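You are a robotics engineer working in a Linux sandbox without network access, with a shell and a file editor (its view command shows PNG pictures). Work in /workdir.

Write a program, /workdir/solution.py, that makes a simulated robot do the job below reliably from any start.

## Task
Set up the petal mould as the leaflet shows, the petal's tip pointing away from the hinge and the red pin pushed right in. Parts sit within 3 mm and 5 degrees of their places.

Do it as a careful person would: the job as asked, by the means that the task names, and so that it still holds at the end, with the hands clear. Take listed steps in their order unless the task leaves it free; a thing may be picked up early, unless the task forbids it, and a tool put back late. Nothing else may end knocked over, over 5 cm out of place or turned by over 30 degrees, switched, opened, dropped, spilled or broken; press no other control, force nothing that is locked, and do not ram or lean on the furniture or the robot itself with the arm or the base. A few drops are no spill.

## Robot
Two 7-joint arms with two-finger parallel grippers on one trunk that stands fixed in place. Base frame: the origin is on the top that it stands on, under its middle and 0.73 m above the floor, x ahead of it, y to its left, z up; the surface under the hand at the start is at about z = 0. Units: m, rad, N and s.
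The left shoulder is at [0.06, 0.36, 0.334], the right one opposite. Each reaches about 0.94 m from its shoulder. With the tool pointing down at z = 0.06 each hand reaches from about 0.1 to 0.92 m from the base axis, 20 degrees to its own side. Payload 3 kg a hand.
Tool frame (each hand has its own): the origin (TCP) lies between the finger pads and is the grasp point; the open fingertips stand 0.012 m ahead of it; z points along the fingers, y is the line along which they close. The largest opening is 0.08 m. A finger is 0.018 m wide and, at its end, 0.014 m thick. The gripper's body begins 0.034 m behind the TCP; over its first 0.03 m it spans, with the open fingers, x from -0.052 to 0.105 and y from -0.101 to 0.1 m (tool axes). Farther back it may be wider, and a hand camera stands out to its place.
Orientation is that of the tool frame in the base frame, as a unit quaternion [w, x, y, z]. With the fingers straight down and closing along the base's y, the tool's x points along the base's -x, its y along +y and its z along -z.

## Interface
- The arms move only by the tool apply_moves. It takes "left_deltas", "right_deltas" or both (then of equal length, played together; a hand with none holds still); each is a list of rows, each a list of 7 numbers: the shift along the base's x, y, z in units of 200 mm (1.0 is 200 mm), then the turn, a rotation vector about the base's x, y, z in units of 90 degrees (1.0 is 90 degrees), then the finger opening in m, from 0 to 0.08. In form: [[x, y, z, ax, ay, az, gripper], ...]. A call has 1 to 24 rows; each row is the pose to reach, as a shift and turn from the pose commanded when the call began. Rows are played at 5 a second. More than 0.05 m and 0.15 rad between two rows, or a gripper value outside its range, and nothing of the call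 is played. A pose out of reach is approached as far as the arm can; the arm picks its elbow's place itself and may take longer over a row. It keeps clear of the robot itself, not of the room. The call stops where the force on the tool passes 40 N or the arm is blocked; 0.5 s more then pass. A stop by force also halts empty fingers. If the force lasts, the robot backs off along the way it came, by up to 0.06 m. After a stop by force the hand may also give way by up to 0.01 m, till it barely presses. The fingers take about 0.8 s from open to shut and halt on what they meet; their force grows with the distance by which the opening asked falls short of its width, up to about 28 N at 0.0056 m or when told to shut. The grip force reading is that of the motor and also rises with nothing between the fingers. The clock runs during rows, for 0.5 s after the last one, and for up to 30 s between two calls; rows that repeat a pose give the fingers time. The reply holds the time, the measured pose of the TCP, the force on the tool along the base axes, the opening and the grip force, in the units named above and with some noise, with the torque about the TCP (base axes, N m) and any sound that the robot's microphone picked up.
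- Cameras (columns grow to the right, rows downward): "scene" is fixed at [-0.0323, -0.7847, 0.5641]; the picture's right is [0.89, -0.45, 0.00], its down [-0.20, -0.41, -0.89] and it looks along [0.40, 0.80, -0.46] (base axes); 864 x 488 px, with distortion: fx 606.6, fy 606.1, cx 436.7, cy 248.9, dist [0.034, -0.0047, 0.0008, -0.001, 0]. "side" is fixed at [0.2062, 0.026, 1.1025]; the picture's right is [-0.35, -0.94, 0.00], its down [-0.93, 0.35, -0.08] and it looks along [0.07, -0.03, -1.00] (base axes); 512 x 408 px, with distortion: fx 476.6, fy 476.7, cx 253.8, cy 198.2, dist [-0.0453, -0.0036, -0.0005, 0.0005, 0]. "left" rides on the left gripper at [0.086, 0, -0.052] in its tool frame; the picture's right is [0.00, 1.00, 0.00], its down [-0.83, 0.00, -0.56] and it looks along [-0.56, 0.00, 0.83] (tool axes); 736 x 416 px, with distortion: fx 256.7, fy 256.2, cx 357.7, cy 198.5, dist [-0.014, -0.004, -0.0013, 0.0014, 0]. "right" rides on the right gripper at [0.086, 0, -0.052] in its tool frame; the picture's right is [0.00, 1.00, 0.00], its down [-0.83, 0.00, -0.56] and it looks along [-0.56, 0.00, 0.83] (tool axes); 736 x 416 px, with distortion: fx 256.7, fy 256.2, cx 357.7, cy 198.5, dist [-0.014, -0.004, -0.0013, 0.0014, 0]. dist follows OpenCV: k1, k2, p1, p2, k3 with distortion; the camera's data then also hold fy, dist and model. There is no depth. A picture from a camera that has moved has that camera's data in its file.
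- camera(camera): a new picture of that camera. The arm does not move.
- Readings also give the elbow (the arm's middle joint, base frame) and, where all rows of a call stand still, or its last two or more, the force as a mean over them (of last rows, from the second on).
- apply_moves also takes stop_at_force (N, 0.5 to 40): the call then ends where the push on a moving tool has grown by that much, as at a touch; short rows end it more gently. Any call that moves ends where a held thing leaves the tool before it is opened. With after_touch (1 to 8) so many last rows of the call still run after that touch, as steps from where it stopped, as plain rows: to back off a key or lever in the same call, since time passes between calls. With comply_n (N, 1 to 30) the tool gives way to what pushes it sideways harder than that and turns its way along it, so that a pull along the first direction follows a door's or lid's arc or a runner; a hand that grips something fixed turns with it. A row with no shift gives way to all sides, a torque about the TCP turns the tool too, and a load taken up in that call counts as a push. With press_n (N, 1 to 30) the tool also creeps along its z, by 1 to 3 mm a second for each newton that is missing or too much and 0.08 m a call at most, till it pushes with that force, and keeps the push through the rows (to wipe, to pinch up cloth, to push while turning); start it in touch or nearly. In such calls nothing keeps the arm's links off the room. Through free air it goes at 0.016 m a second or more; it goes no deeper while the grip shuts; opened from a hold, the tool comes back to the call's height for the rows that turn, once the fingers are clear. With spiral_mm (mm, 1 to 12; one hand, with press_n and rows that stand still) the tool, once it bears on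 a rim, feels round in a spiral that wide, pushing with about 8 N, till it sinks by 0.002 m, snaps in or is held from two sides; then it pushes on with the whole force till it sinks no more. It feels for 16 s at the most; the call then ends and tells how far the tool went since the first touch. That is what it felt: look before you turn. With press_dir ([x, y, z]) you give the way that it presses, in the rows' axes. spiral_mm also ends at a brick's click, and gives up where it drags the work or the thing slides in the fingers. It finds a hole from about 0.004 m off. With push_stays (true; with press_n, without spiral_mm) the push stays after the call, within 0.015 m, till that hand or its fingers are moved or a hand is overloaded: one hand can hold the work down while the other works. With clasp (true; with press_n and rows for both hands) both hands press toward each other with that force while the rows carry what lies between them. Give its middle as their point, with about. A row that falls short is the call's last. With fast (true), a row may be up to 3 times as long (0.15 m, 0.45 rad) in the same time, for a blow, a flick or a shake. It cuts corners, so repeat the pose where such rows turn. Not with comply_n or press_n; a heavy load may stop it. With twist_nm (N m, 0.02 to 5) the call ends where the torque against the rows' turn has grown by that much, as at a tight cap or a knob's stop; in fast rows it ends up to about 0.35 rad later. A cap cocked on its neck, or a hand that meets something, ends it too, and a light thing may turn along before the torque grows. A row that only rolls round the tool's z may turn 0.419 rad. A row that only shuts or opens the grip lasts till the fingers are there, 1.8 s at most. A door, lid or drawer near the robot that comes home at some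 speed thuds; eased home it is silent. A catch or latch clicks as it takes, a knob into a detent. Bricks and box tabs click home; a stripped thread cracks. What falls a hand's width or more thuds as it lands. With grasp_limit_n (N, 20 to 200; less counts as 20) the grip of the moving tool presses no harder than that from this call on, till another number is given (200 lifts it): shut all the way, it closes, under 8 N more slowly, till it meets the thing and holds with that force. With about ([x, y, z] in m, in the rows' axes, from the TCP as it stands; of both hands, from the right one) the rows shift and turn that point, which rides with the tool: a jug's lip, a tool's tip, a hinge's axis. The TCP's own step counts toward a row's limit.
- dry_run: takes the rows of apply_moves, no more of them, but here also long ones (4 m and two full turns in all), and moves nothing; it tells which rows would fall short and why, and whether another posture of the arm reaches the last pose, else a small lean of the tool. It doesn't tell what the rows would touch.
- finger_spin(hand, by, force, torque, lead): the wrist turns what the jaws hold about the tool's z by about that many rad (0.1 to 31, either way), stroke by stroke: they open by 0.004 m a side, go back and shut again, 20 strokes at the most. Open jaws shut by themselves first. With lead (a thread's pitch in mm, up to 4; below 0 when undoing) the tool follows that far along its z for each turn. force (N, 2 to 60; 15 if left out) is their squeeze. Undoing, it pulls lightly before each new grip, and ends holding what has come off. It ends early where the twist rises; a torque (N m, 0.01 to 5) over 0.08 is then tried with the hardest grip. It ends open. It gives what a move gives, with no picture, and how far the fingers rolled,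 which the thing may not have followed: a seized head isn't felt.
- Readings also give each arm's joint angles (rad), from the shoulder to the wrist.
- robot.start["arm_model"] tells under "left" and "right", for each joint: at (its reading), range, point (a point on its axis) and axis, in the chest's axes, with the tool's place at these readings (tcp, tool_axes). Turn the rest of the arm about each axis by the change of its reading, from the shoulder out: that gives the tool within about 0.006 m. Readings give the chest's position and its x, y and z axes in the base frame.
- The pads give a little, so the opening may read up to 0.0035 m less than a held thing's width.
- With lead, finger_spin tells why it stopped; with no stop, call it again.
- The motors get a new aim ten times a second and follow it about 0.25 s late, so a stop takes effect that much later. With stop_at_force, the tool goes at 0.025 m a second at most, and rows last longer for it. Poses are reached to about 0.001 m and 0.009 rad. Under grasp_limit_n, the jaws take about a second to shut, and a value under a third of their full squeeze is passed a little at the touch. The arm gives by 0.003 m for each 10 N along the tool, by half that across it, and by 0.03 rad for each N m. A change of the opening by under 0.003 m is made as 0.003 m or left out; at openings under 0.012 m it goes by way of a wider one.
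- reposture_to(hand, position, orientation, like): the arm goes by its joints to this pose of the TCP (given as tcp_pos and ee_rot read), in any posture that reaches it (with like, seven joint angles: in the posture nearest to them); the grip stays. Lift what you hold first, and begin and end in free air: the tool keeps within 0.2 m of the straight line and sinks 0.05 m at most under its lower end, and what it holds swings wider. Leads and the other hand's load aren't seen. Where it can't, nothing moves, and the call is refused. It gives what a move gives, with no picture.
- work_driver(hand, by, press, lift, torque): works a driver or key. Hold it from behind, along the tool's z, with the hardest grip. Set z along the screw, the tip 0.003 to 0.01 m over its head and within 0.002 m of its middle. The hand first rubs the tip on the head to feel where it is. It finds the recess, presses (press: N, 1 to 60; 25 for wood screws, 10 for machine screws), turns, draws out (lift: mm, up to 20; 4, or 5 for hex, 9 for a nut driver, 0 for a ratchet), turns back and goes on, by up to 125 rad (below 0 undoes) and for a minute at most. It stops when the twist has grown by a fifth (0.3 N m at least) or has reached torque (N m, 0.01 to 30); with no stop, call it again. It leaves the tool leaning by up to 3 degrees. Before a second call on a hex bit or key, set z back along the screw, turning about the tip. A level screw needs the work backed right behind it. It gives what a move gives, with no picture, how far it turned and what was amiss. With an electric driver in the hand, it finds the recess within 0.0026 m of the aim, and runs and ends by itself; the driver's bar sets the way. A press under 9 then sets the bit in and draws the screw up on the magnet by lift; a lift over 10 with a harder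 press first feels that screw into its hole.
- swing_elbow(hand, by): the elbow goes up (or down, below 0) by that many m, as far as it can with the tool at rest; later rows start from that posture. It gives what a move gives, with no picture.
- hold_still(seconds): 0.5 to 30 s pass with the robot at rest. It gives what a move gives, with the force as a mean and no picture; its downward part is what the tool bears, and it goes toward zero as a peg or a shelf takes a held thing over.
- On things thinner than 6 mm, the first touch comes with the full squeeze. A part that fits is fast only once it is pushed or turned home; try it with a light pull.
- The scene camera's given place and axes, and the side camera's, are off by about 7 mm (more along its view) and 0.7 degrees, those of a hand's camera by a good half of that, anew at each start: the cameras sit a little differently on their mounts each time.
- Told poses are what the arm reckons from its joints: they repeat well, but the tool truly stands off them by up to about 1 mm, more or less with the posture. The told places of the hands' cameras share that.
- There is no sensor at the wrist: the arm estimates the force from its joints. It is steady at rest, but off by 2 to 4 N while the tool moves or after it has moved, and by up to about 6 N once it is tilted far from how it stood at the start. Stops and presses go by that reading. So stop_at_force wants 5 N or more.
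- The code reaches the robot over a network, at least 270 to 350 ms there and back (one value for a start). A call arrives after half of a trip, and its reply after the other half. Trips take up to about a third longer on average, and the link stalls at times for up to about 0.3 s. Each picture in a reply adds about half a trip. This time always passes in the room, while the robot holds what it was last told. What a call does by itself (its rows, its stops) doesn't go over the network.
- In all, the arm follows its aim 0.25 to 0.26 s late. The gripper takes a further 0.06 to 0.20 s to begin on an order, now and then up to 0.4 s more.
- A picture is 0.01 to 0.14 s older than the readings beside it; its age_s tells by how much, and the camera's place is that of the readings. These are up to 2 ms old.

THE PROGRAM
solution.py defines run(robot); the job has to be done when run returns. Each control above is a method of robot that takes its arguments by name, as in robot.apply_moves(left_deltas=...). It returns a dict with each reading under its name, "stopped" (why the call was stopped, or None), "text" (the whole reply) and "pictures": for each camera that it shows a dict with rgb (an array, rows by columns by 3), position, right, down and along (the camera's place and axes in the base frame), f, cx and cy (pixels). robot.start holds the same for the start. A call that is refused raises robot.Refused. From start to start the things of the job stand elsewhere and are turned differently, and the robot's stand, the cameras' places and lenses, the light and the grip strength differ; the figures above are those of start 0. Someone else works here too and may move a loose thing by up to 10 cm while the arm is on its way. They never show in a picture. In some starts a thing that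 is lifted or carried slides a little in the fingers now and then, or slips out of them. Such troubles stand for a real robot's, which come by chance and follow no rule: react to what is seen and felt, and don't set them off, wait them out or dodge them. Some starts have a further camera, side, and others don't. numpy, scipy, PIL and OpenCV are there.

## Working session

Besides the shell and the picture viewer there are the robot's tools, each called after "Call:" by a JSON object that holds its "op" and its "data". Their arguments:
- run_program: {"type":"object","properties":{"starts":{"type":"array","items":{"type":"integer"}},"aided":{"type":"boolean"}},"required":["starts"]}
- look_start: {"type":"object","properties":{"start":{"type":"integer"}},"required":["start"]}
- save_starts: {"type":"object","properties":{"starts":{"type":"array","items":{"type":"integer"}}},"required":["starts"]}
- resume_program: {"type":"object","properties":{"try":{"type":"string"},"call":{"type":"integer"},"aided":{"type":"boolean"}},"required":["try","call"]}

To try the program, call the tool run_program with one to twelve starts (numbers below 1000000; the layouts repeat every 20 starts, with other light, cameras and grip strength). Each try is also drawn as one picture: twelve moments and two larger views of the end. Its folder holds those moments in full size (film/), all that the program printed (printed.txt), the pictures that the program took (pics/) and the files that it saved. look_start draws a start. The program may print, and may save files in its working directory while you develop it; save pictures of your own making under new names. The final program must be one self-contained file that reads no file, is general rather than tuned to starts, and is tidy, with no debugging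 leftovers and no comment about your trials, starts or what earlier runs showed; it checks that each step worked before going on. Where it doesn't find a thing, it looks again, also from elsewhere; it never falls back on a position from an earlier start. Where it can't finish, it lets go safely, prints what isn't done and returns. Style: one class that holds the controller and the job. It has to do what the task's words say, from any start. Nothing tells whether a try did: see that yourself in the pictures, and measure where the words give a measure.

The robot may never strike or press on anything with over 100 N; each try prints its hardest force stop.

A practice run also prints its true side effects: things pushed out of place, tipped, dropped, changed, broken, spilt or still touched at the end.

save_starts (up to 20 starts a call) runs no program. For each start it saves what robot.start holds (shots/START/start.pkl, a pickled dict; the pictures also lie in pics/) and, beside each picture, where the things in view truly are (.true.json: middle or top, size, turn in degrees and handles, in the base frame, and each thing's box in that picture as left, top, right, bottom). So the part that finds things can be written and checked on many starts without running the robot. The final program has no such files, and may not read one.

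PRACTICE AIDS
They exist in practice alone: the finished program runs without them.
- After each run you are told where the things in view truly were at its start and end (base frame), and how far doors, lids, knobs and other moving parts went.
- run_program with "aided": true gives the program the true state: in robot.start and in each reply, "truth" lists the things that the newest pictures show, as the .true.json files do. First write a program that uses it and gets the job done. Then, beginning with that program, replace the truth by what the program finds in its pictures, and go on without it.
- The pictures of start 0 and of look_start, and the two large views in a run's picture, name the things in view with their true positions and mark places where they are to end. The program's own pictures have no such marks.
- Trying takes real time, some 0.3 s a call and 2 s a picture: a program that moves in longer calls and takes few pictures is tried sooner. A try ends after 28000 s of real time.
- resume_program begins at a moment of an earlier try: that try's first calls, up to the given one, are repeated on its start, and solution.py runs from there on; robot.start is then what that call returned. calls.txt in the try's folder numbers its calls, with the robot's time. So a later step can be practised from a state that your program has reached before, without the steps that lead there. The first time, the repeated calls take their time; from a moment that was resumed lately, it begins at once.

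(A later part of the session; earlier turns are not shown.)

```bash
cd /workdir && cat src/c_job.py | head -420
```

```text
# ---------------------------------------------------------------- the parts' seats and grips

SIDES = {"left": 1, "right": -1}
OPEN = 0.08
SWIVEL = -0.3       # third joint at the stations; work at the mould drifts it upwards
WALL = (block((730, 750, -700, 800, 0, 400)), np.eye(4))


def grips(width, tips, headings, shifts, leans=(0,), aside=0, cost=0.0):
    """Tool poses in a part's frame, each with its width and cost. The first of the tips and shifts is the best.

    tips: heights of the fingers' lowest corner. shifts: along the part, towards the camera's side.
    """
    found = []
    for tip, heading, shift, lean in product(tips, headings, shifts, leans):
        height = tip + 12 * np.cos(lean * DEG) + 9.5 * abs(np.sin(lean * DEG))
        found.append(SimpleNamespace(
            pose=yawed(heading * DEG) @ tool_pose(np.array([shift, aside, height]) * MM, 0, lean * DEG), width=width * MM, rough=False,
            cost=cost + 0.02 * abs(tip - tips[0]) + 0.01 * abs(shift - shifts[0]) + 0.02 * abs(lean)))
    return found


def seat(place, way_out, holds, spare_holds=(), spins=(0,), yaw=0.0):
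    """A part's place on the base, the move that frees it of its guides, and how it can be held.

    spare_holds: grips that only serve to move it aside. spins: turns about the vertical that leave it as it is.
    """
    return SimpleNamespace(pose=yawed(yaw, np.array(place) * MM), way_out=np.array(way_out) * MM, grips=holds,
                           all_grips=[*holds, *spare_holds], spins=[yawed(spin * DEG) for spin in spins])


ROUND, ENDS, ALONG = range(0, 360, 15), (0, 180), (0, 14, -14, 26, -26)
SEATS = {
    "grid": seat((5, 0, 20), (0, 0, 30), grips(56, (-2.5, 0.8), ENDS, ALONG, (0, 10)),
                 grips(56, (0.8,), ENDS, (40, -40), cost=0.5), ENDS),
    "sieve": seat((5, 0, 28), (0, 0, 22), grips(56, (0.8,), ENDS, ALONG + (-30,)),
                  grips(56, (0.8,), ENDS, (40, -40), cost=0.5), ENDS),
    "deckle": seat((5, 0, 34), (0, 0, 16), grips(56, (4,), ENDS, ALONG, (0, 10)),
                   grips(56, (4,), ENDS, (0, 20, -20, 45, -45), (0, -10), cost=0.5)
                   + grips(6.5, (4,), ENDS, (0,), aside=24.8, cost=1) + grips(6.5, (4,), ENDS, (0,), aside=-24.8, cost=1)
                   + grips(14.4, (4,), (90,), (0,), aside=62.8, cost=1.3) + grips(14.4, (4,), (270,), (0,), aside=-62.8, cost=1.3)),
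    "plunger": seat((5, 0, 34), (0, 0, 26), grips(18, (29,), ROUND, (0,), (0, 10))),
    "lever": seat((-7.6, 0, 82), (0, 0, 32), grips(16, (3,), ENDS, (38, 50, 26), (0, 10)),
                  grips(16, (3,), ENDS, (0, -25, 55, -55, 75, -75), cost=0.3)),
    "pin": seat((-99.7, -4.5, 92), (0, -50, 0), grips(18, (-8,), (0,), (-25.5,)),
                grips(18, (-8,), (180,), (24,), cost=0.5), yaw=np.pi / 2),
    "weight": seat((85.4, 0, 101.3), (0, 0, 30), grips(44, (4,), ROUND, (0,)), spins=ROUND),
}
SUPPORTS = block((-51, -39, -17, 17, -10, 0), (39, 51, -17, 17, -10, 0))
STANDS = {"grid": SUPPORTS, "sieve": SUPPORTS, "pin": block((-12, 25, -9, 9, -18, 3))}
LEVER_HOLE, LEVER_PEG = np.array([-92, 0, 10]) * MM, np.array([93, 0, 42]) * MM


def resting(shape, grip, width):
    """The most upright pose, from its place on the board, in which a gripped part can be set down."""
    upward, fingers = -grip[:3, 2], hand_model(round(width, 2)).sparse
    turn = unit(np.cross(upward, (0, 0, 1))) * np.arccos(np.clip(upward[2], -1, 1))
    for share in np.linspace(0, 1, 11):
        slant = pose(turn=share * turn)
        tool, low = slant @ grip, lowest(shape.sparse, slant)
        if tilt_of(tool) > 135 * DEG and lowest(fingers, tool) > low - 3 * MM:
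            break
    return raised(slant, shape.sparse[:, 2].min() - low)


def pinched(points, normals, x, tips):
    """Where fingers at an x, with their tips at a z, would close on the points: (middle, width, bite), or None."""
    zone = (np.abs(points[:, 0] - x) < 8 * MM) & (points[:, 2] < tips)
    points, normals, contacts = points[zone], normals[zone], []
    for side in (1, -1):
        touching = side * points[:, 1] > (side * points[:, 1]).max() - 0.6 * MM
        facing = ((side * normals[..., 1] > 0.8) & (np.abs(normals[..., 0]) < 0.25)).any(1)
        on_pad = points[touching & facing & (points[:, 2] > tips - 0.021)]
        if not len(on_pad):
            return None
        contacts.append(np.r_[on_pad[:, :2].mean(0), on_pad[:, 2].min()])
    along, width, deeper = contacts[0] - contacts[1]
    bite = tips - max(contacts[0][2], contacts[1][2])
    if 5 * MM < width < 0.07 and np.hypot(along, deeper) < 0.45 * width and bite > 2.5 * MM:
        return (contacts[0][1] + contacts[1][1]) / 2, width, bite
    return None


def rough_grips(shape, lying):
    """Grips worked out from its shape for a part that lies awkwardly. They only serve to move it aside."""
    level_axes = [np.arctan2(axis[1], axis[0]) for axis in lying[:3, :3].T if abs(axis[2]) < 0.7]
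    found = []
    for turn, lean in product(range(0, 360, 30), (0, 20, -20, 40, -40)):
        frame = inverse(lying) @ tool_pose(carried(lying, shape.points.mean(0)), level_axes[0] + turn * DEG, lean * DEG)
        points = carried(inverse(frame), shape.points)
        normals = np.stack([shape.face1, shape.face2], axis=1) @ frame[:3, :3]
        for x in np.arange(points[:, 0].min() + 3 * MM, points[:, 0].max(), 7 * MM):
            top = points[np.abs(points[:, 0] - x) < 8 * MM, 2].min()
            for tips in top + np.array((4, 6, 9, 13, 17, 21, 26, 32)) * MM:
                if pinch := pinched(points, normals, x, tips):
                    y, width, bite = pinch
                    grip = frame @ pose((x, y, tips - 12 * MM))
                    cost = 10 * abs(x) + 0.012 * abs(lean) + 0.15 * max(0, 8 - bite / MM)
                    cost += 0.04 * max(0, tilt_of(resting(shape, grip, width)) / DEG - 25)
                    found.append(SimpleNamespace(pose=grip, width=width, rough=True, cost=cost))
    return found


def any_hand(holds, hands):
    return sorted((SimpleNamespace(hand=hand, grip=grip, merit=-grip.cost) for hand, grip in product(hands, holds)),
                  key=lambda way: -way.merit)


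# ---------------------------------------------------------------- the arms' reach

def wrist(hand, tool):
    """The camera's heading counted through the wrist's range, and the turn left to the range's nearer end."""
    middle = np.arctan2(tool[1, 3] - 0.36 * SIDES[hand], tool[0, 3] - 0.06) + (180 - 45 * SIDES[hand]) * DEG
    off = wrapped(yaw_of(tool) - middle)
    return middle + off, 164 * DEG - abs(off)


def ease(hand, tool):
    """How comfortably an arm takes a pose: below 0 if it can't, 1 at the most."""
    radius = np.hypot(tool[0, 3] - 0.06, tool[1, 3] - 0.36 * SIDES[hand])
    return min(1.0, (wrist(hand, tool)[1] - 6 * DEG) / (25 * DEG), (radius - 0.29) / 0.02, (0.76 - radius) / 0.2)


def tween(hand, a, b, shares):
    """Poses between two tool poses, turning the way that the wrist allows."""
    headings = np.array([wrist(hand, end)[0] for end in (a, b)])
    tilts = np.array([turn_of(inverse(tool_pose((0, 0, 0), heading)) @ end) for heading, end in zip(headings, (a, b))])
    places = np.array([a[:3, 3], b[:3, 3]])
    return [tool_pose(mix @ places, mix @ headings) @ pose(turn=mix @ tilts) for mix in np.c_[1 - shares, shares]]


def steps_between(hand, a, b, stride, turn):
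    angle = max(abs(wrist(hand, b)[0] - wrist(hand, a)[0]), apart(a, b)[1])
    return max(1, int(np.ceil(max(apart(a, b)[0] / stride, angle / turn))))


def at_least(frame, height):
    return raised(frame, max(0.0, height - frame[2, 3]))


def show(frame):  #dev
    return str(np.round(np.r_[frame[:3, 3] / MM, turn_of(frame) / DEG], 1).tolist())  #dev


def grade(r):  #dev
    return f"rank {r.rank:.2f} e {r.edges:.2f} c {r.colour:.2f} s {r.share:.2f}"  #dev


class PetalMould:
    """Drives both arms through the leaflet's steps."""

    def __init__(self, robot):
        self.robot, self.reply = robot, robot.start
        self.aimed = {hand: self.tool(hand) for hand in SIDES}
        self.opening = dict.fromkeys(SIDES, OPEN)
        self.mount = dict.fromkeys(SIDES, np.eye(4))
        self.blue = dict.fromkeys(SIDES, np.array([67.0, 88.0, 113.0]))
        self.middle = 0.03          # y of the work's middle
        self.board = None           # the board's least and greatest x and y
        self.where = {}             # poses of the things that lie about
        self.seated = {}            # poses on the base of the parts that are in place
        self.stands = {}            # what the raised parts rest on
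        self.held = None            # the part in the fingers: name, hand, pose in the tool, where it lay
        self.tried = []             # the parts that have been gone for, each with the way to hold it
        self.logfile = open("log.txt", "w", buffering=1)  #dev
        self.count = 0  #dev
        self.shots = []  #dev

    def log(self, *words):  #dev
        print(f"[{self.count} {self.reply['clock']:.0f}s]", *words, file=self.logfile)  #dev

    def shot(self, view, *items):  #dev
        import pickle  #dev
        self.shots.append((view.number, view.camera, view.opening, items, view.tool))  #dev
        pickle.dump(self.shots, open("shots.pkl", "wb"))  #dev

    def save_state(self):  #dev
        import pickle  #dev
        pickle.dump({k: getattr(self, k) for k in "aimed opening mount blue middle board where seated stands count".split()}, open(f"state{self.count}.pkl", "wb"))  #dev
        self.log("state saved")  #dev

    # ------------------------------------------------------------ moving

    def tool(self, hand):
        frame = pose(self.reply[hand + "_tcp_pos"])
        frame[:3, :3] = Rotation.from_quat(np.roll(self.reply[hand + "_ee_rot"], -1)).as_matrix()
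        return frame

    def width(self, hand):
        return self.reply[hand + "_gripper_width"]

    def play(self, hand, poses, **options):
        """Plays tool poses as one call. True if nothing stopped it."""
        start = self.aimed[hand]
        rows = [np.r_[(goal[:3, 3] - start[:3, 3]) / 0.2, turn_of(goal @ inverse(start)) / (np.pi / 2),
                      self.opening[hand]].tolist() for goal in poses]
        self.reply = self.robot.apply_moves(**{hand + "_deltas": rows}, **options)
        self.count += 1  #dev
        self.log("  move", hand, len(rows), show(self.tool(hand)), "err", show(pose(self.tool(hand)[:3, 3] - poses[-1][:3, 3], turn_of(self.tool(hand) @ inverse(poses[-1])))), "F", self.reply[hand + "_force"], "w", self.reply[hand + "_gripper_width"], "q", np.round(self.reply[hand + "_joint angles"], 2).tolist(), "elbow", np.round(np.array(self.reply[hand + "_elbow"]) * 1000).astype(int).tolist(), ";", self.reply["stopped"] or "")  #dev
        for line in self.reply["text"].split("\n"):  #dev
            if not line.startswith(("clock", "left_", "right_", "chest", "stopped", "left joints", "right joints", "hardest press", "stops so far", "head pan")):  #dev
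                self.log("   TEXT", line[:300])  #dev
        arrived = not self.reply["stopped"] and near(self.tool(hand), poses[-1], 3 * MM, 2 * DEG)
        self.aimed[hand] = poses[-1] if arrived else self.tool(hand)
        return not self.reply["stopped"]

    def glide(self, hand, goal, **options):
        """A straight move that starts and ends gently. True if it got there."""
        start = self.aimed[hand]
        pieces = -(-steps_between(hand, start, goal, 0.032, 0.12) // 21)
        for stop in tween(hand, start, goal, np.arange(1, pieces + 1) / pieces):
            count = min(steps_between(hand, self.aimed[hand], stop, 0.032, 0.12), 21) + 2
            rise = np.arange(1, count + 1)
            shares = np.cumsum(np.minimum(np.minimum(rise, rise[::-1]), 3))
            poses = tween(hand, self.aimed[hand], stop, np.r_[shares / shares[-1], 1])
            if not self.play(hand, poses, **options) or not near(self.tool(hand), stop, 5 * MM, 3 * DEG):
                return False
        return True

    def set_fingers(self, hand, opening):
        self.opening[hand] = round(min(opening, OPEN), 3)
        self.play(hand, [self.aimed[hand]])

    def swivel(self, hand):
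        return self.reply[hand + "_joint angles"][2]

    def square_elbow(self, hand):
        """Undoes the drift of the elbow, which would in time swing the forearm into the room."""
        q, tool = self.reply[hand + "_joint angles"], self.aimed[hand]
        try:
            self.reply = self.robot.reposture_to(
                hand=hand, position=tool[:3, 3].tolist(),
                orientation=np.roll(Rotation.from_matrix(tool[:3, :3]).as_quat(), 1).tolist(),
                like=[q[0] + q[2] - SWIVEL, q[1] * np.cos(q[2]), SWIVEL, q[3], 0.0, q[5], q[6]])
        except self.robot.Refused:
            self.log("reposture refused")  #dev
            return
        self.aimed[hand] = self.tool(hand)
        self.count += 1  #dev
        self.log("  squared", hand, show(inverse(tool) @ self.tool(hand)), "q3", q[2], "->", self.swivel(hand), self.reply["stopped"] or "")  #dev

    def things(self, *without):
        """(shape, pose) of all that is known to lie about or to sit on the base."""
        poses = {**self.where, **{name: self.where["base"] @ on for name, on in self.seated.items()}}
        return [(SHAPES[name], frame) for name, frame in poses.items() if name not in without]

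    def obstacles(self, hand, *without):
        other = "left" if hand == "right" else "right"
        stands = [stand for name, stand in self.stands.items()
                  if not (name in without and name in self.where and near(stand[1], self.where[name], 0.01, np.inf))]
        return self.things(*without) + stands + [WALL, (hand_model(OPEN), self.tool(other))]

    def is_free(self, hand, stops, margin):
        obstacles = self.obstacles(hand)
        riders = [(hand_model(round(self.width(hand), 2)), np.eye(4))]
        if self.held:
            riders.append((SHAPES[self.held.name], self.held.pose))
        for a, b in zip(stops, stops[1:]):
            for tool in tween(hand, a, b, np.linspace(0, 1, steps_between(hand, a, b, 0.015, 0.12) + 1)):
                if any(clearance(shape, tool @ on, obstacles, margin) < margin for shape, on in riders):
                    return False
        return True

    def travel(self, hand, goal):
        """Up, across and down to a pose, by the lowest way that is free. True if it got there."""
        if abs(self.swivel(hand)) > 1.2 and apart(self.aimed[hand], goal)[0] > 0.15:
            self.glide(hand, at_least(self.aimed[hand], 0.24))
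            self.square_elbow(hand)
        start, margin = self.aimed[hand], 0.012 if self.held else 0.02
        if not self.is_free(hand, [goal, raised(goal, 0.09)], 0.002):
            self.log("no way down", hand, show(goal))  #dev
            return False
        if self.held and DROPS and self.drop_now(hand, goal):  #dev
            return False  #dev
        for height in np.arange(min(start[2, 3], goal[2, 3]), 0.36, 0.015):
            a, b = at_least(start, height), at_least(goal, height)
            halfway = tween(hand, a, b, np.array([0.5]))[0]
            inward = pose((min(0.0, 0.38 - halfway[0, 3]), 0, 0))
            for stops in ([a, b], [a, inward @ halfway, b]):
                if self.is_free(hand, stops, margin):
                    return all(near(self.aimed[hand], stop, MM, DEG / 2) or self.glide(hand, stop)
                               for stop in stops + [goal])
        self.log("no way", hand, show(goal))  #dev
        return False

    def drop_now(self, hand, goal):  #dev
        if not hasattr(self, "rng"):  #dev
            self.rng, self.dropped = np.random.default_rng(int(abs(self.mount["left"][0, 3]) * 1e7)), {}  #dev
        name = self.held.name  #dev
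        if getattr(self, "dropping", False) or self.dropped.get(name, 0) >= 1 or self.rng.random() > DROPS or apart(self.aimed[hand], goal)[0] < 0.06:  #dev
            return False  #dev
        self.dropped[name] = 1  #dev
        self.dropping = True  #dev
        share = self.rng.uniform(0.3, 1.0)  #dev
        self.travel(hand, at_least(tween(hand, self.aimed[hand], goal, np.array([share]))[0], goal[2, 3] * min(1, share + 0.2)))  #dev
        self.dropping = False  #dev
        self.log("NOTE dropping", name, show(self.tool(hand) @ self.held.pose))  #dev
        self.set_fingers(hand, min(OPEN, self.held.width + 0.012))  #dev
        self.play(hand, [self.aimed[hand]] * 3)  #dev
        return True  #dev

    def station(self, hand):
        return tool_pose((0.38, self.middle + 0.31 * SIDES[hand], 0.28), np.pi, 15 * DEG)

    def withdraw(self):
        for hand in SIDES:
            there = near(self.aimed[hand], self.station(hand), 5 * MM, 2 * DEG) or self.travel(hand, self.station(hand))
            if there and abs(self.swivel(hand) - SWIVEL) > 0.25:
                self.square_elbow(hand)
            if self.opening[hand] < OPEN:
                self.set_fingers(hand, OPEN)

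    # ------------------------------------------------------------ seeing

    def look(self, hand):
        picture = self.robot.camera(camera=hand)["pictures"][hand]
        view = make_view(picture, self.tool(hand), self.width(hand), self.mount[hand], self.blue[hand])
        self.blue[hand] = view.blue
        self.count += 1  #dev
        view.number, view.opening = self.count, self.width(hand)  #dev
        return view

    def spot(self, name, views, anywhere=False):
        """Looks for a thing in the views, near its last place or anywhere, and notes where it lies. True if it shows."""
        riders = {part: (SHAPES[part], on) for part, on in self.seated.items() if name == "base"}
        others, last = self.things(name, *riders), self.where.get(name)
        around = None if anywhere else last
        results = [result for view in views for result in search(view, name, others, last, around, riders.values())]
        if name in SEATS and self.board is not None and all(result.rank < 0.58 for result in results):
            results += [result for view in views for result in search_askew(view, name, others, around)]
        for r in best_first(results)[:1]:  #dev
            self.log("spot", name, r.view.number, show(r.pose), grade(r), "MOVED" if last is not None and not near(r.pose, last, 0.008, 3) else "")  #dev
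            self.shot(r.view, (name, r.pose))  #dev
        if all(result.rank < FOUND for result in results):
            return False
        self.where[name] = best_first(results)[0].pose
        return True

    def confirm(self, name, views):
        """True if a thing plainly shows where it was last seen."""
        for view in views:
            seen = fit(view, SHAPES[name], self.where[name], SEATED * 2, self.things(name), spans=(3, 2, 1.5))
            if seen.rank > 0.62 and near(seen.pose, self.where[name], 3 * MM, 3 * DEG):
                return True
        return False

    def survey(self):
        """Takes both hands to their stations and finds all that still lies about."""
        self.withdraw()
        views = [self.look(hand) for hand in SIDES]
        for name in LOOKS:
            if name in self.seated or (name in self.where and (self.confirm(name, views) or self.spot(name, views))):
                continue
            if not self.spot(name, views, anywhere=True) and name in SEATS:
                self.where.pop(name, None)
        return views

    def find(self, name):
        """Looks for a missing thing from further places. True if it is known where it lies."""
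        viewpoints = ((0.33, 0.05, 0.22, 90), (0.42, 0.12, 0.22, 180), (0.40, 0.45, 0.28, 90), (0.38, 0.25, 0.2, 135))
        for (x, y, z, heading), (hand, side) in product(viewpoints, SIDES.items()):
            if name in self.where:
                break
            self.log("NOTE looking for", name)  #dev
            if self.travel(hand, tool_pose((x, self.middle + y * side, z), heading * side * DEG, 15 * DEG)):
                self.spot(name, [self.look(hand)], anywhere=True)
            self.withdraw()
        return name in self.where

    def calibrate_hand(self, hand):
        """Finds how a hand's camera sits on its mount, from three views of the base."""
        for _ in range(3):
            views = [self.look(hand)]
            self.spot("base", views)
            x, y = self.where["base"][:2, 3]
            for goal in (tool_pose((x + 0.015, y, 0.17), np.pi, 10 * DEG),
                         tool_pose((x, y, 0.17), np.pi - SIDES[hand] * np.pi / 2)):
                self.travel(hand, goal)
                views.append(self.look(hand))
            mount, base, quality = calibrate(views, SHAPES["base"], flattened(self.where["base"], (0,)))
            self.log("calibrated", hand, show(mount), show(base), round(quality, 2))  #dev
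            self.withdraw()
            if quality > 0.65:
                self.mount[hand], self.where["base"] = mount, base
                return
        raise RuntimeError(f"the {hand} camera could not be calibrated")

    def prepare(self):
        for hand in SIDES:
            self.glide(hand, at_least(pose((0.38 - self.aimed[hand][0, 3], 0, 0)) @ self.aimed[hand], 0.28))
        self.survey()
        if not self.find("base"):
            raise RuntimeError("the mould's base was not found")
        self.middle = self.where["base"][1, 3]
        self.withdraw()
        for hand in SIDES:
            self.calibrate_hand(hand)
        self.board = board_extent(self.survey())
        self.log("board", self.board)  #dev
        for name in LOOKS:
            self.find(name)
        self.stands = {name: (stand, self.where[name]) for name, stand in STANDS.items() if name in self.where}

    def see_base(self, view, slack=3.0):
        """Measures the base anew, which may be `slack` mm off. True if enough of it shows where it was."""
        others = self.things("base")
        if self.held:
            others.append((SHAPES[self.held.name], view.tool @ self.held.pose))
        result = fit(view, SHAPES["base"], flattened(self.where["base"], (0,)),
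                     slack_of((slack, slack, 0.3), (0.03, 0.03, slack / 3)), others)
        self.log("base", view.number, show(result.pose), grade(result))  #dev
        self.shot(view, ("base", result.pose))  #dev
        good = result.edges > 0.55 and result.share > 0.1
        if good:
            self.where["base"] = result.pose
        return good

    def see_lever(self, view):
```

```bash
cd /workdir && sed -n 420,870p src/c_job.py
```

```text
    def see_lever(self, view):
        """Measures the hinged lever, which has a little play from side to side."""
        base, others = self.where["base"], self.things("lever") + [(SHAPES["weight"], view.tool @ self.held.pose)]
        result = fit(view, SHAPES["lever"], base @ self.seated["lever"], slack_of((1, 0.5, 0.5), (0.1, 0.2, 1.5)),
                     others, pivot=pose(LEVER_HOLE))
        self.log("lever", view.number, show(inverse(self.goal("lever")) @ result.pose), grade(result))  #dev
        self.shot(view, ("lever", result.pose))  #dev
        if result.rank > FOUND:
            self.seated["lever"] = inverse(base) @ result.pose

    def see_held(self, view):
        """Measures how the part sits in the fingers. True if it shows there."""
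        held = self.held
        result = fit_gripped(view, SHAPES[held.name], held.pose, self.things())
        seen = inverse(view.tool) @ result.pose
        self.log("held", view.number, "slid", show(seen @ inverse(held.pose)), grade(result))  #dev
        self.shot(view, (held.name, result.pose))  #dev
        if result.edges > 0.45:
            held.pose = seen
        return result.edges > 0.45

    # ------------------------------------------------------------ choosing a grip

    def merit(self, hand, tool, opening, *without, margin=0.003):
        """How good a place for a gripping hand this is: below 0 if it is none, 2 at the most."""
        comfort = min(ease(hand, tool), ((tool[1, 3] - self.middle) * SIDES[hand] + 0.3) / 0.2)
        if comfort < 0:
            return comfort
        shape = hand_model(round(min(opening, OPEN), 3))
        room = (clearance(shape, tool, self.obstacles(hand, *without), margin + 0.009) - margin) / 0.009
        return room if room < 0 else room + comfort

    def goal(self, name):
        return self.where["base"] @ SEATS[name].pose

    def way_out(self, name):
        """The move, in the base's axes, that frees a part of its guides. The weight's peg goes with the lever."""
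        if name != "weight":
            return SEATS[name].way_out
        astray = carried(self.seated["lever"], LEVER_PEG) - carried(SEATS["lever"].pose, LEVER_PEG)
        return SEATS[name].way_out + astray * (1, 1, 0)

    def off_seat(self, name, frame):
        """How far a pose is from the part's seat: along the way out, across it, and in angle."""
        offset = carried(inverse(self.where["base"]), frame[:3, 3]) - SEATS[name].pose[:3, 3]
        direction = unit(SEATS[name].way_out)
        angle = min(apart(self.goal(name) @ spin, frame)[1] for spin in SEATS[name].spins)
        return offset @ direction, np.linalg.norm(np.cross(offset, direction)), angle

    def in_guides(self, name, frame):
        along, across, _ = self.off_seat(name, frame)
        return -5 * MM < along < np.linalg.norm(SEATS[name].way_out) - 5 * MM and across < 0.01

    def ways_in(self, name):
        """The ways to hold a part as it is put in its seat."""
        goal = self.where["base"] @ pose(3 * MM * unit(SEATS[name].way_out)) @ SEATS[name].pose
        ways, known = [], {}
        for hand, grip in product(SIDES, SEATS[name].grips):
            options = []
            for spin in SEATS[name].spins:
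                tool = goal @ spin @ grip.pose
                key = (hand, (np.round(tool, 5) + 0.0).tobytes())
                if key not in known:
                    known[key] = self.merit(hand, tool, grip.width + 0.010, name, *self.seated)
                options.append((known[key], (inverse(self.where["base"]) @ tool)[0, 0], spin))
            merit, _, spin = max(options, key=lambda option: option[:2])
            if merit >= 0:
                ways.append(SimpleNamespace(hand=hand, grip=grip, spin=spin, merit=merit - grip.cost))
        return sorted(ways, key=lambda way: -way.merit)

    def best_pick(self, name, lying, ways, *without):
        """The best of the ways to hold a part that can also take it where it lies, or None."""
        floor = min(BOARD, lowest(SHAPES[name].sparse, lying)) - 0.5 * MM
        under = self.seated if self.in_guides(name, lying) else ()
        best, top = None, -np.inf
        for way, (spare, cost) in product(ways, ((0.016, 0.0), (0.008, 0.5))):
            tool, opening = lying @ way.grip.pose, round(min(way.grip.width + spare, OPEN), 3)
            if way.merit + 2 - cost <= top or lowest(hand_model(opening).sparse, tool) < floor:
                continue
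            if way.grip.rough:
                merit = self.merit(way.hand, tool, opening, margin=0.5 * MM)
            else:
                merit = self.merit(way.hand, tool, opening, name, *under, *without)
            tries = sum((part, old.hand) == (name, way.hand) and near(old.grip.pose, way.grip.pose, 0.02, 15 * DEG)
                        for part, old in self.tried)
            total = way.merit + merit - cost - 0.5 * max(0, tries - 1)
            if merit >= 0 and total > top:
                best, top = SimpleNamespace(**{**vars(way), "opening": opening, "merit": total}), total
        return best

    def free_spots(self, name, around):
        """Poses on the board with room about them, the nearest to a pose first."""
        shape, (low, high) = SHAPES[name], self.board
        places = spots(np.arange(low[0], high[0], 0.02), np.arange(low[1], high[1], 0.02), (BOARD - shape.sparse[:, 2].min(),))
        for place in sorted(places, key=lambda place: np.linalg.norm(place - around[:3, 3])):
            for yaw in np.arange(0, 360, 30) * DEG:
                frame = yawed(yaw, place)
                outline = carried(frame, 0.8 * shape.sparse)[:, :2]
                if ((outline > low) & (outline < high)).all() and clearance(shape, frame, self.things(name)) > 0.025 \
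                        and clearance(shape, frame, self.stands.values()) > 0.008:
                    yield frame

    def way_aside(self, name, hands, away_from=None):
        """A way to move a part to a spot from which it can be put in its seat, or None."""
        lying, ways_in = self.where[name], self.ways_in(name)
        picks = [self.best_pick(name, lying, [way]) for way in any_hand(SEATS[name].all_grips, hands)]
        picks = sorted(filter(None, picks), key=lambda way: -way.merit)
        best, top = None, -np.inf
        for frame in self.free_spots(name, lying) if picks else ():
            cost = 5 * apart(frame, lying)[0]
            if picks[0].merit + 2 + ways_in[0].merit + 2 - cost < top + 0.5:
                break
            if away_from and clearance(SHAPES[name], frame, [(SHAPES[away_from], self.where[away_from])], 0.04) < 0.032:
                continue
            later = self.best_pick(name, frame, ways_in)
            way = later and self.best_pick(name, frame, picks)
            if way and way.merit + later.merit - cost - 0.1 * apart(frame, lying)[1] > top:
                best, top = way, way.merit + later.merit - cost - 0.1 * apart(frame, lying)[1]
                best.spot = frame
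        return best

    # ------------------------------------------------------------ handling a part

    def holds(self):
        return abs(self.width(self.held.hand) - self.held.width + 1.5 * MM) < 3.5 * MM

    def approach(self, name, plan):
        """Goes over a part and looks at it from close by. The way to take it from there, or None.

        plan: gives the best way to take the part as it now lies, with one of the given hands.
        """
        way = plan(SIDES)
        for _ in range(3):
            if way is None:
                break
            hand, lying = way.hand, self.where[name]
            self.tried.append((name, way))
            self.log("way", name, hand, show(way.grip.pose), way.opening, round(way.merit, 2), "ROUGH" * way.grip.rough)  #dev
            tool = lying @ way.grip.pose
            level = tool_pose((*lying[:2, 3], tool[2, 3]), yaw_of(tool), 10 * DEG)
            over = raised(level, 0.075)
            while over[2, 3] < 0.25 and not self.is_free(hand, [over, over], 0.015):
                over = raised(over, 0.01)
            if not self.travel(hand, over) or not self.spot(name, [self.look(hand)]):
                break
            way = plan([hand])
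            if way and near(level, self.where[name] @ way.grip.pose, 0.12, 70 * DEG):
                return way
        return None

    def pick(self, name, plan):
        """Grips and lifts a part. The way in which it is held, or None."""
        way = self.approach(name, plan)
        if way is None:
            return None
        hand, grip = way.hand, way.grip
        self.set_fingers(hand, way.opening)
        backward = pose((0, 0, -0.04)) if grip.rough else inverse(grip.pose) @ raised(grip.pose, 0.04)
        if not self.travel(hand, self.where[name] @ grip.pose @ backward):
            return None
        self.glide(hand, self.where[name] @ grip.pose, stop_at_force=8)
        view = self.look(hand)
        seen = fit(view, SHAPES[name], self.where[name], slack_of((2, 2, 1), (0.5, 0.5, 1)), self.things(name))
        self.log("check", view.number, show(inverse(self.where[name]) @ seen.pose), grade(seen))  #dev
        self.shot(view, (name, seen.pose))  #dev
        if seen.edges > 0.5 and near(self.tool(hand), seen.pose @ grip.pose, 4 * MM, 4 * DEG):
            self.where[name] = seen.pose
            if not near(self.tool(hand), seen.pose @ grip.pose, 1.3 * MM, 1.5 * DEG):
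                self.glide(hand, seen.pose @ grip.pose, stop_at_force=8)
            self.set_fingers(hand, 0.0)
            self.held = SimpleNamespace(name=name, hand=hand, width=self.width(hand) + 1.5 * MM,
                                        lay=seen.pose, pose=inverse(self.tool(hand)) @ seen.pose)
            gripped = abs(self.held.width - grip.width) < (0.3 * grip.width if grip.rough else 3.5 * MM)
            clear = self.drawn_out() if self.in_guides(name, seen.pose) else raised(self.aimed[hand], 0.02)
            if gripped and self.glide(hand, clear) and self.holds():
                del self.where[name]
                return way
            self.held = None
            self.set_fingers(hand, way.opening)
        self.glide(hand, self.aimed[hand] @ backward)
        return None

    def let_go(self):
        """Opens the fingers a little and lifts them off the part."""
        held, self.held = self.held, None
        self.where[held.name] = self.tool(held.hand) @ held.pose
        self.set_fingers(held.hand, held.width + 0.010)
        self.glide(held.hand, raised(self.aimed[held.hand], 0.04))

    def put_down(self, frame):
        """Sets the held part down at a pose, or lets go if it has slipped. False if it is still in the fingers."""
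        held = self.held
        if self.holds() and self.merit(held.hand, frame @ inverse(held.pose), held.width + 0.008, held.name, margin=0) < 0:
            return False
        if self.holds() and self.travel(held.hand, raised(frame, 0.025) @ inverse(held.pose)):
            self.see_held(self.look(held.hand))
            if self.glide(held.hand, raised(frame, 0.02) @ inverse(held.pose), stop_at_force=6):
                self.glide(held.hand, raised(frame, -1.5 * MM) @ inverse(held.pose), stop_at_force=6)
        elif self.holds():
            return False
        self.let_go()
        return True

    def put_aside(self):
        """Sets the held part down on a free spot, by choice a handy one, or else on what is right below it."""
        held = self.held
        slant = resting(SHAPES[held.name], inverse(held.pose), held.width)
        ways, now = self.ways_in(held.name), self.tool(held.hand) @ held.pose

        def worth(frame):
            here = self.merit(held.hand, frame @ slant @ inverse(held.pose), held.width + 0.01, held.name)
            later = here >= 0 and self.best_pick(held.name, frame, ways)
            return here + (later.merit if later else 0) - 5 * apart(frame, now)[0] if here >= 0 else -np.inf

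        frames = sorted(islice(self.free_spots(held.name, now), 200), key=worth, reverse=True)
        self.log("NOTE put aside", held.name, show(slant), frames and show(frames[0]))  #dev
        if not any(self.put_down(frame @ slant) for frame in frames[:20]):
            self.glide(held.hand, raised(self.aimed[held.hand], BOARD - self.aimed[held.hand][2, 3]), stop_at_force=6)
            self.let_go()

    def put_back(self):
        """Sets the held part down where it lay, if that was a steady place."""
        lay = self.held.lay
        if not self.holds():
            self.let_go()
        elif tilt_of(lay) > 8 * DEG or lay[2, 3] > BOARD + 0.02 or not self.put_down(lay):
            self.put_aside()

    def aim(self, spin, offset):
        """The tool's pose that puts the held part at an offset, in the base's axes, from its seat."""
        return self.where["base"] @ pose(offset) @ SEATS[self.held.name].pose @ spin @ inverse(self.held.pose)

    def drawn_out(self):
        """The tool's pose that draws the held part straight back out of its guides."""
        name, hand = self.held.name, self.held.hand
        out, along = SEATS[name].way_out, self.off_seat(name, self.tool(hand) @ self.held.pose)[0]
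        return pose(self.where["base"][:3, :3] @ (out - along * unit(out))) @ self.aimed[hand]

    def line_up(self, spin):
        """Measures the base from beside it, then brings the held part in front of its guides."""
        name, hand = self.held.name, self.held.hand
        beside = SEATS[name].way_out + ((0, -0.01, 0.03) if name == "pin" else (0, 0.075, 0.03))
        for _ in range(3):
            if not self.travel(hand, self.aim(spin, beside)):
                return False
            view = self.look(hand)
            if not self.see_held(view):
                return False
            if self.see_base(view):
                break
            self.spot("base", [self.look(either) for either in SIDES], anywhere=True)
        else:
            return False
        gap = 0.008 * unit(SEATS[name].way_out)
        if not self.travel(hand, self.aim(spin, self.way_out(name) + gap)):
            return False
        for _ in range(3):
            view = self.look(hand)
            if not self.see_held(view):
                return False
            self.see_base(view, slack=0.4)
            if name == "weight":
                self.see_lever(view)
            out = self.way_out(name)
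            self.log("off", show(inverse(self.aim(spin, out) @ self.held.pose) @ view.tool @ self.held.pose))  #dev
            steady = near(view.tool, self.aim(spin, out + gap), 2.5 * MM, 1.5 * DEG)
            if not self.glide(hand, self.aim(spin, out if steady else out + gap)):
                return False
            if steady:
                return True
        return False

    def insert(self, spin):
        """Puts the held part in its seat. True if it went all the way, or the pin through both cheeks."""
        name, hand = self.held.name, self.held.hand
        for _ in range(3):
            if not self.line_up(spin):
                return False
            overshoot = -(0.3 if name == "pin" else 1.2) * MM * unit(SEATS[name].way_out)
            self.glide(hand, self.aim(spin, overshoot), stop_at_force=8)
            if not self.holds():
                return False
            view = self.look(hand)
            if name != "pin":
                self.see_held(view)
            self.see_base(view, slack=1.0)
            short = self.off_seat(name, view.tool @ self.held.pose)[0]
            self.log("short", np.round(np.array(self.off_seat(name, view.tool @ self.held.pose)) / (MM, MM, DEG), 1))  #dev
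            if short < (10 if name == "pin" else 2) * MM:
                return True
            if not self.glide(hand, self.drawn_out()):
                return False
        return False

    def press_pin(self):
        """Pinches the pin home between its head and the far cheek, so that the loose base takes no push."""
        pinches = {(hand, heading): tool_pose(np.array([-86.4, -10, 92]) * MM, heading * DEG)
                   for hand, heading in product(SIDES, (-5, 175))}
        hand, heading = max(pinches, key=lambda key: min(ease(key[0], self.where["base"] @ pinches[key]), 0.3) - key[1] / 3600)
        pinch = pinches[hand, heading]
        self.withdraw()
        if not self.travel(hand, self.where["base"] @ raised(pinch, 0.06)) or not self.see_base(self.look(hand)):
            return hand
        self.glide(hand, self.where["base"] @ raised(pinch, 0.035))
        if self.glide(hand, self.where["base"] @ pinch, stop_at_force=8):
            self.see_base(self.look(hand))  #dev
            self.set_fingers(hand, 0.0)
            self.play(hand, [self.aimed[hand]] * 3)
            self.log("pinched", self.width(hand), self.reply[hand + "_grip_force"])  #dev
            self.see_base(self.look(hand))  #dev
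            self.set_fingers(hand, OPEN)
        self.glide(hand, raised(self.aimed[hand], 0.04))
        return hand

    def inspect(self, name, hand):
        """Looks at a part from above the mould. True if it sits in its seat."""
        heading = yaw_of(self.where["base"]) + (np.pi if hand == "left" else 0)
        height = max(0.135, self.goal(name)[2, 3] + 0.07)
        place = self.goal(name)[:3, 3] * (1, 1, 0) + (0, 0, height)
        if self.opening[hand] < OPEN:
            self.set_fingers(hand, OPEN)
        if not self.travel(hand, tool_pose(place, heading, 10 * DEG)):
            return False
        view = self.look(hand)
        if not self.see_base(view):
            return False
        shape, others = SHAPES[name], self.things(name)
        home = fit(view, shape, self.goal(name), SEATED, others, spans=(3, 2, 1.5))
        starts = [self.where[name] @ doubt for doubt in LOOKS[name].doubts]
        rivals = [fit(view, shape, start, slack_of((2, 2, 2), (1, 1, 2)), others) for start in starts]
        seen = max([home] + rivals, key=lambda result: result.rank + 0.03 * (result is home))
        along, across, angle = self.off_seat(name, seen.pose)
        self.log("inspect", name, view.number, show(inverse(self.goal(name)) @ seen.pose), grade(seen), [round(r.rank, 2) for r in [home] + rivals])  #dev
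        self.shot(view, (name, seen.pose))  #dev
        if seen.rank < FOUND:
            return False
        self.where[name] = seen.pose
        if name == "pin":
            sits = -3 * MM < along < 0.7 * MM and across < 4 * MM
        else:
            sits = -4 * MM < along < 2 * MM and across < 2.5 * MM and angle < (9 if name == "weight" else 3) * DEG
        if sits:
            self.seated[name] = inverse(self.where["base"]) @ self.where.pop(name)
        return sits

    def settle(self, name, hand):
        """Checks a part that is in its guides, and presses a proud pin home. True if it sits in its seat."""
        for _ in range(3):
            if not self.in_guides(name, self.where[name]) or self.inspect(name, hand):
                break
            along, across, _ = self.off_seat(name, self.where[name])
            if name != "pin" or along > 0.018 or across > 4 * MM:
                break
            hand = self.press_pin()
        return name in self.seated

    # ------------------------------------------------------------ the job

    def move_aside(self, name, away_from=None):
        """Tries to move a part to a handy spot. False if there is no way to."""
        def plan(hands):
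            return self.way_aside(name, hands, away_from)

        if plan(SIDES) is None:
            return False
        self.log("aside", name, show(plan(SIDES).spot))  #dev
        if (way := self.pick(name, plan)) and not self.put_down(way.spot):
            self.put_aside()
        return True

    def dig_out(self, name):
        """Tries to take an awkwardly lying part however it can be, and to lay it down flat. False if there is no way to."""
        def plan(hands):
            return self.best_pick(name, self.where[name], any_hand(rough_grips(SHAPES[name], self.where[name]), hands))

        if plan(SIDES) is None:
            return False
        if self.pick(name, plan):
            self.put_aside()
        return True

    def make_room(self, name):
        """Moves a part that can't be taken to its seat as it lies, or a neighbour of it. False if it can't."""
        lying, ways = self.where[name], any_hand(SEATS[name].all_grips, SIDES)
        gaps = {other: clearance(SHAPES[name], lying, [(SHAPES[other], self.where[other])], 0.08)
                for other in SEATS if other in self.where and other != name}
        neighbours = sorted((other for other in gaps if gaps[other] < 0.08), key=gaps.get)
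        in_the_way = [other for other in neighbours if tilt_of(lying) < 8 * DEG and self.best_pick(name, lying, ways, other)]
        return (self.move_aside(name) or any(self.move_aside(other, name) for other in in_the_way)
                or any(map(self.dig_out, [name] + neighbours)))

    def bring(self, name, ways, first):
        """One attempt to take a part to its seat, or else to where it is easier to take."""
        def plan(hands):
            return self.best_pick(name, self.where[name], [way for way in ways if way.hand in hands])

        way = plan(SIDES)
        if way is None:
            if not self.make_room(name):
                raise RuntimeError(f"there is no room to take the {name}")
        elif first and way.merit < ways[0].merit + 0.7 and self.move_aside(name):
            return
        elif way := self.pick(name, plan):
            if self.insert(way.spin):
                self.let_go()
                self.settle(name, way.hand)
            else:
                self.put_back()

    def fit_part(self, name):
        for attempt in range(14):
            self.save_state()  #dev
            if not self.find(name):
                raise RuntimeError(f"the {name} was not found")
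            ways = self.ways_in(name)
            if not ways:
                raise RuntimeError(f"neither hand can reach the seat of the {name}")
            if not self.settle(name, ways[0].hand):
                self.bring(name, ways, first=attempt == 0)
            self.survey()
            if name in self.seated:
                return
        raise RuntimeError(f"the {name} could not be put in")

    def work(self):
        try:
            if RESUME:  #dev
                import pickle  #dev
                vars(self).update(pickle.load(open(RESUME, "rb")))  #dev
                self.survey()  #dev
            else:  #dev
                self.prepare()  #dev
            #final self.prepare()
            for name in SEATS:
                if name not in self.seated:
                    self.fit_part(name)
        except (RuntimeError, self.robot.Refused) as trouble:
            print(f"Stopped: {trouble}. Not in place:", ", ".join(name for name in SEATS if name not in self.seated))
            if self.held:
                self.put_back()
            self.withdraw()


RESUME = None  #dev
DROPS = 0  #dev


def run(robot):
    PetalMould(robot).work()
```

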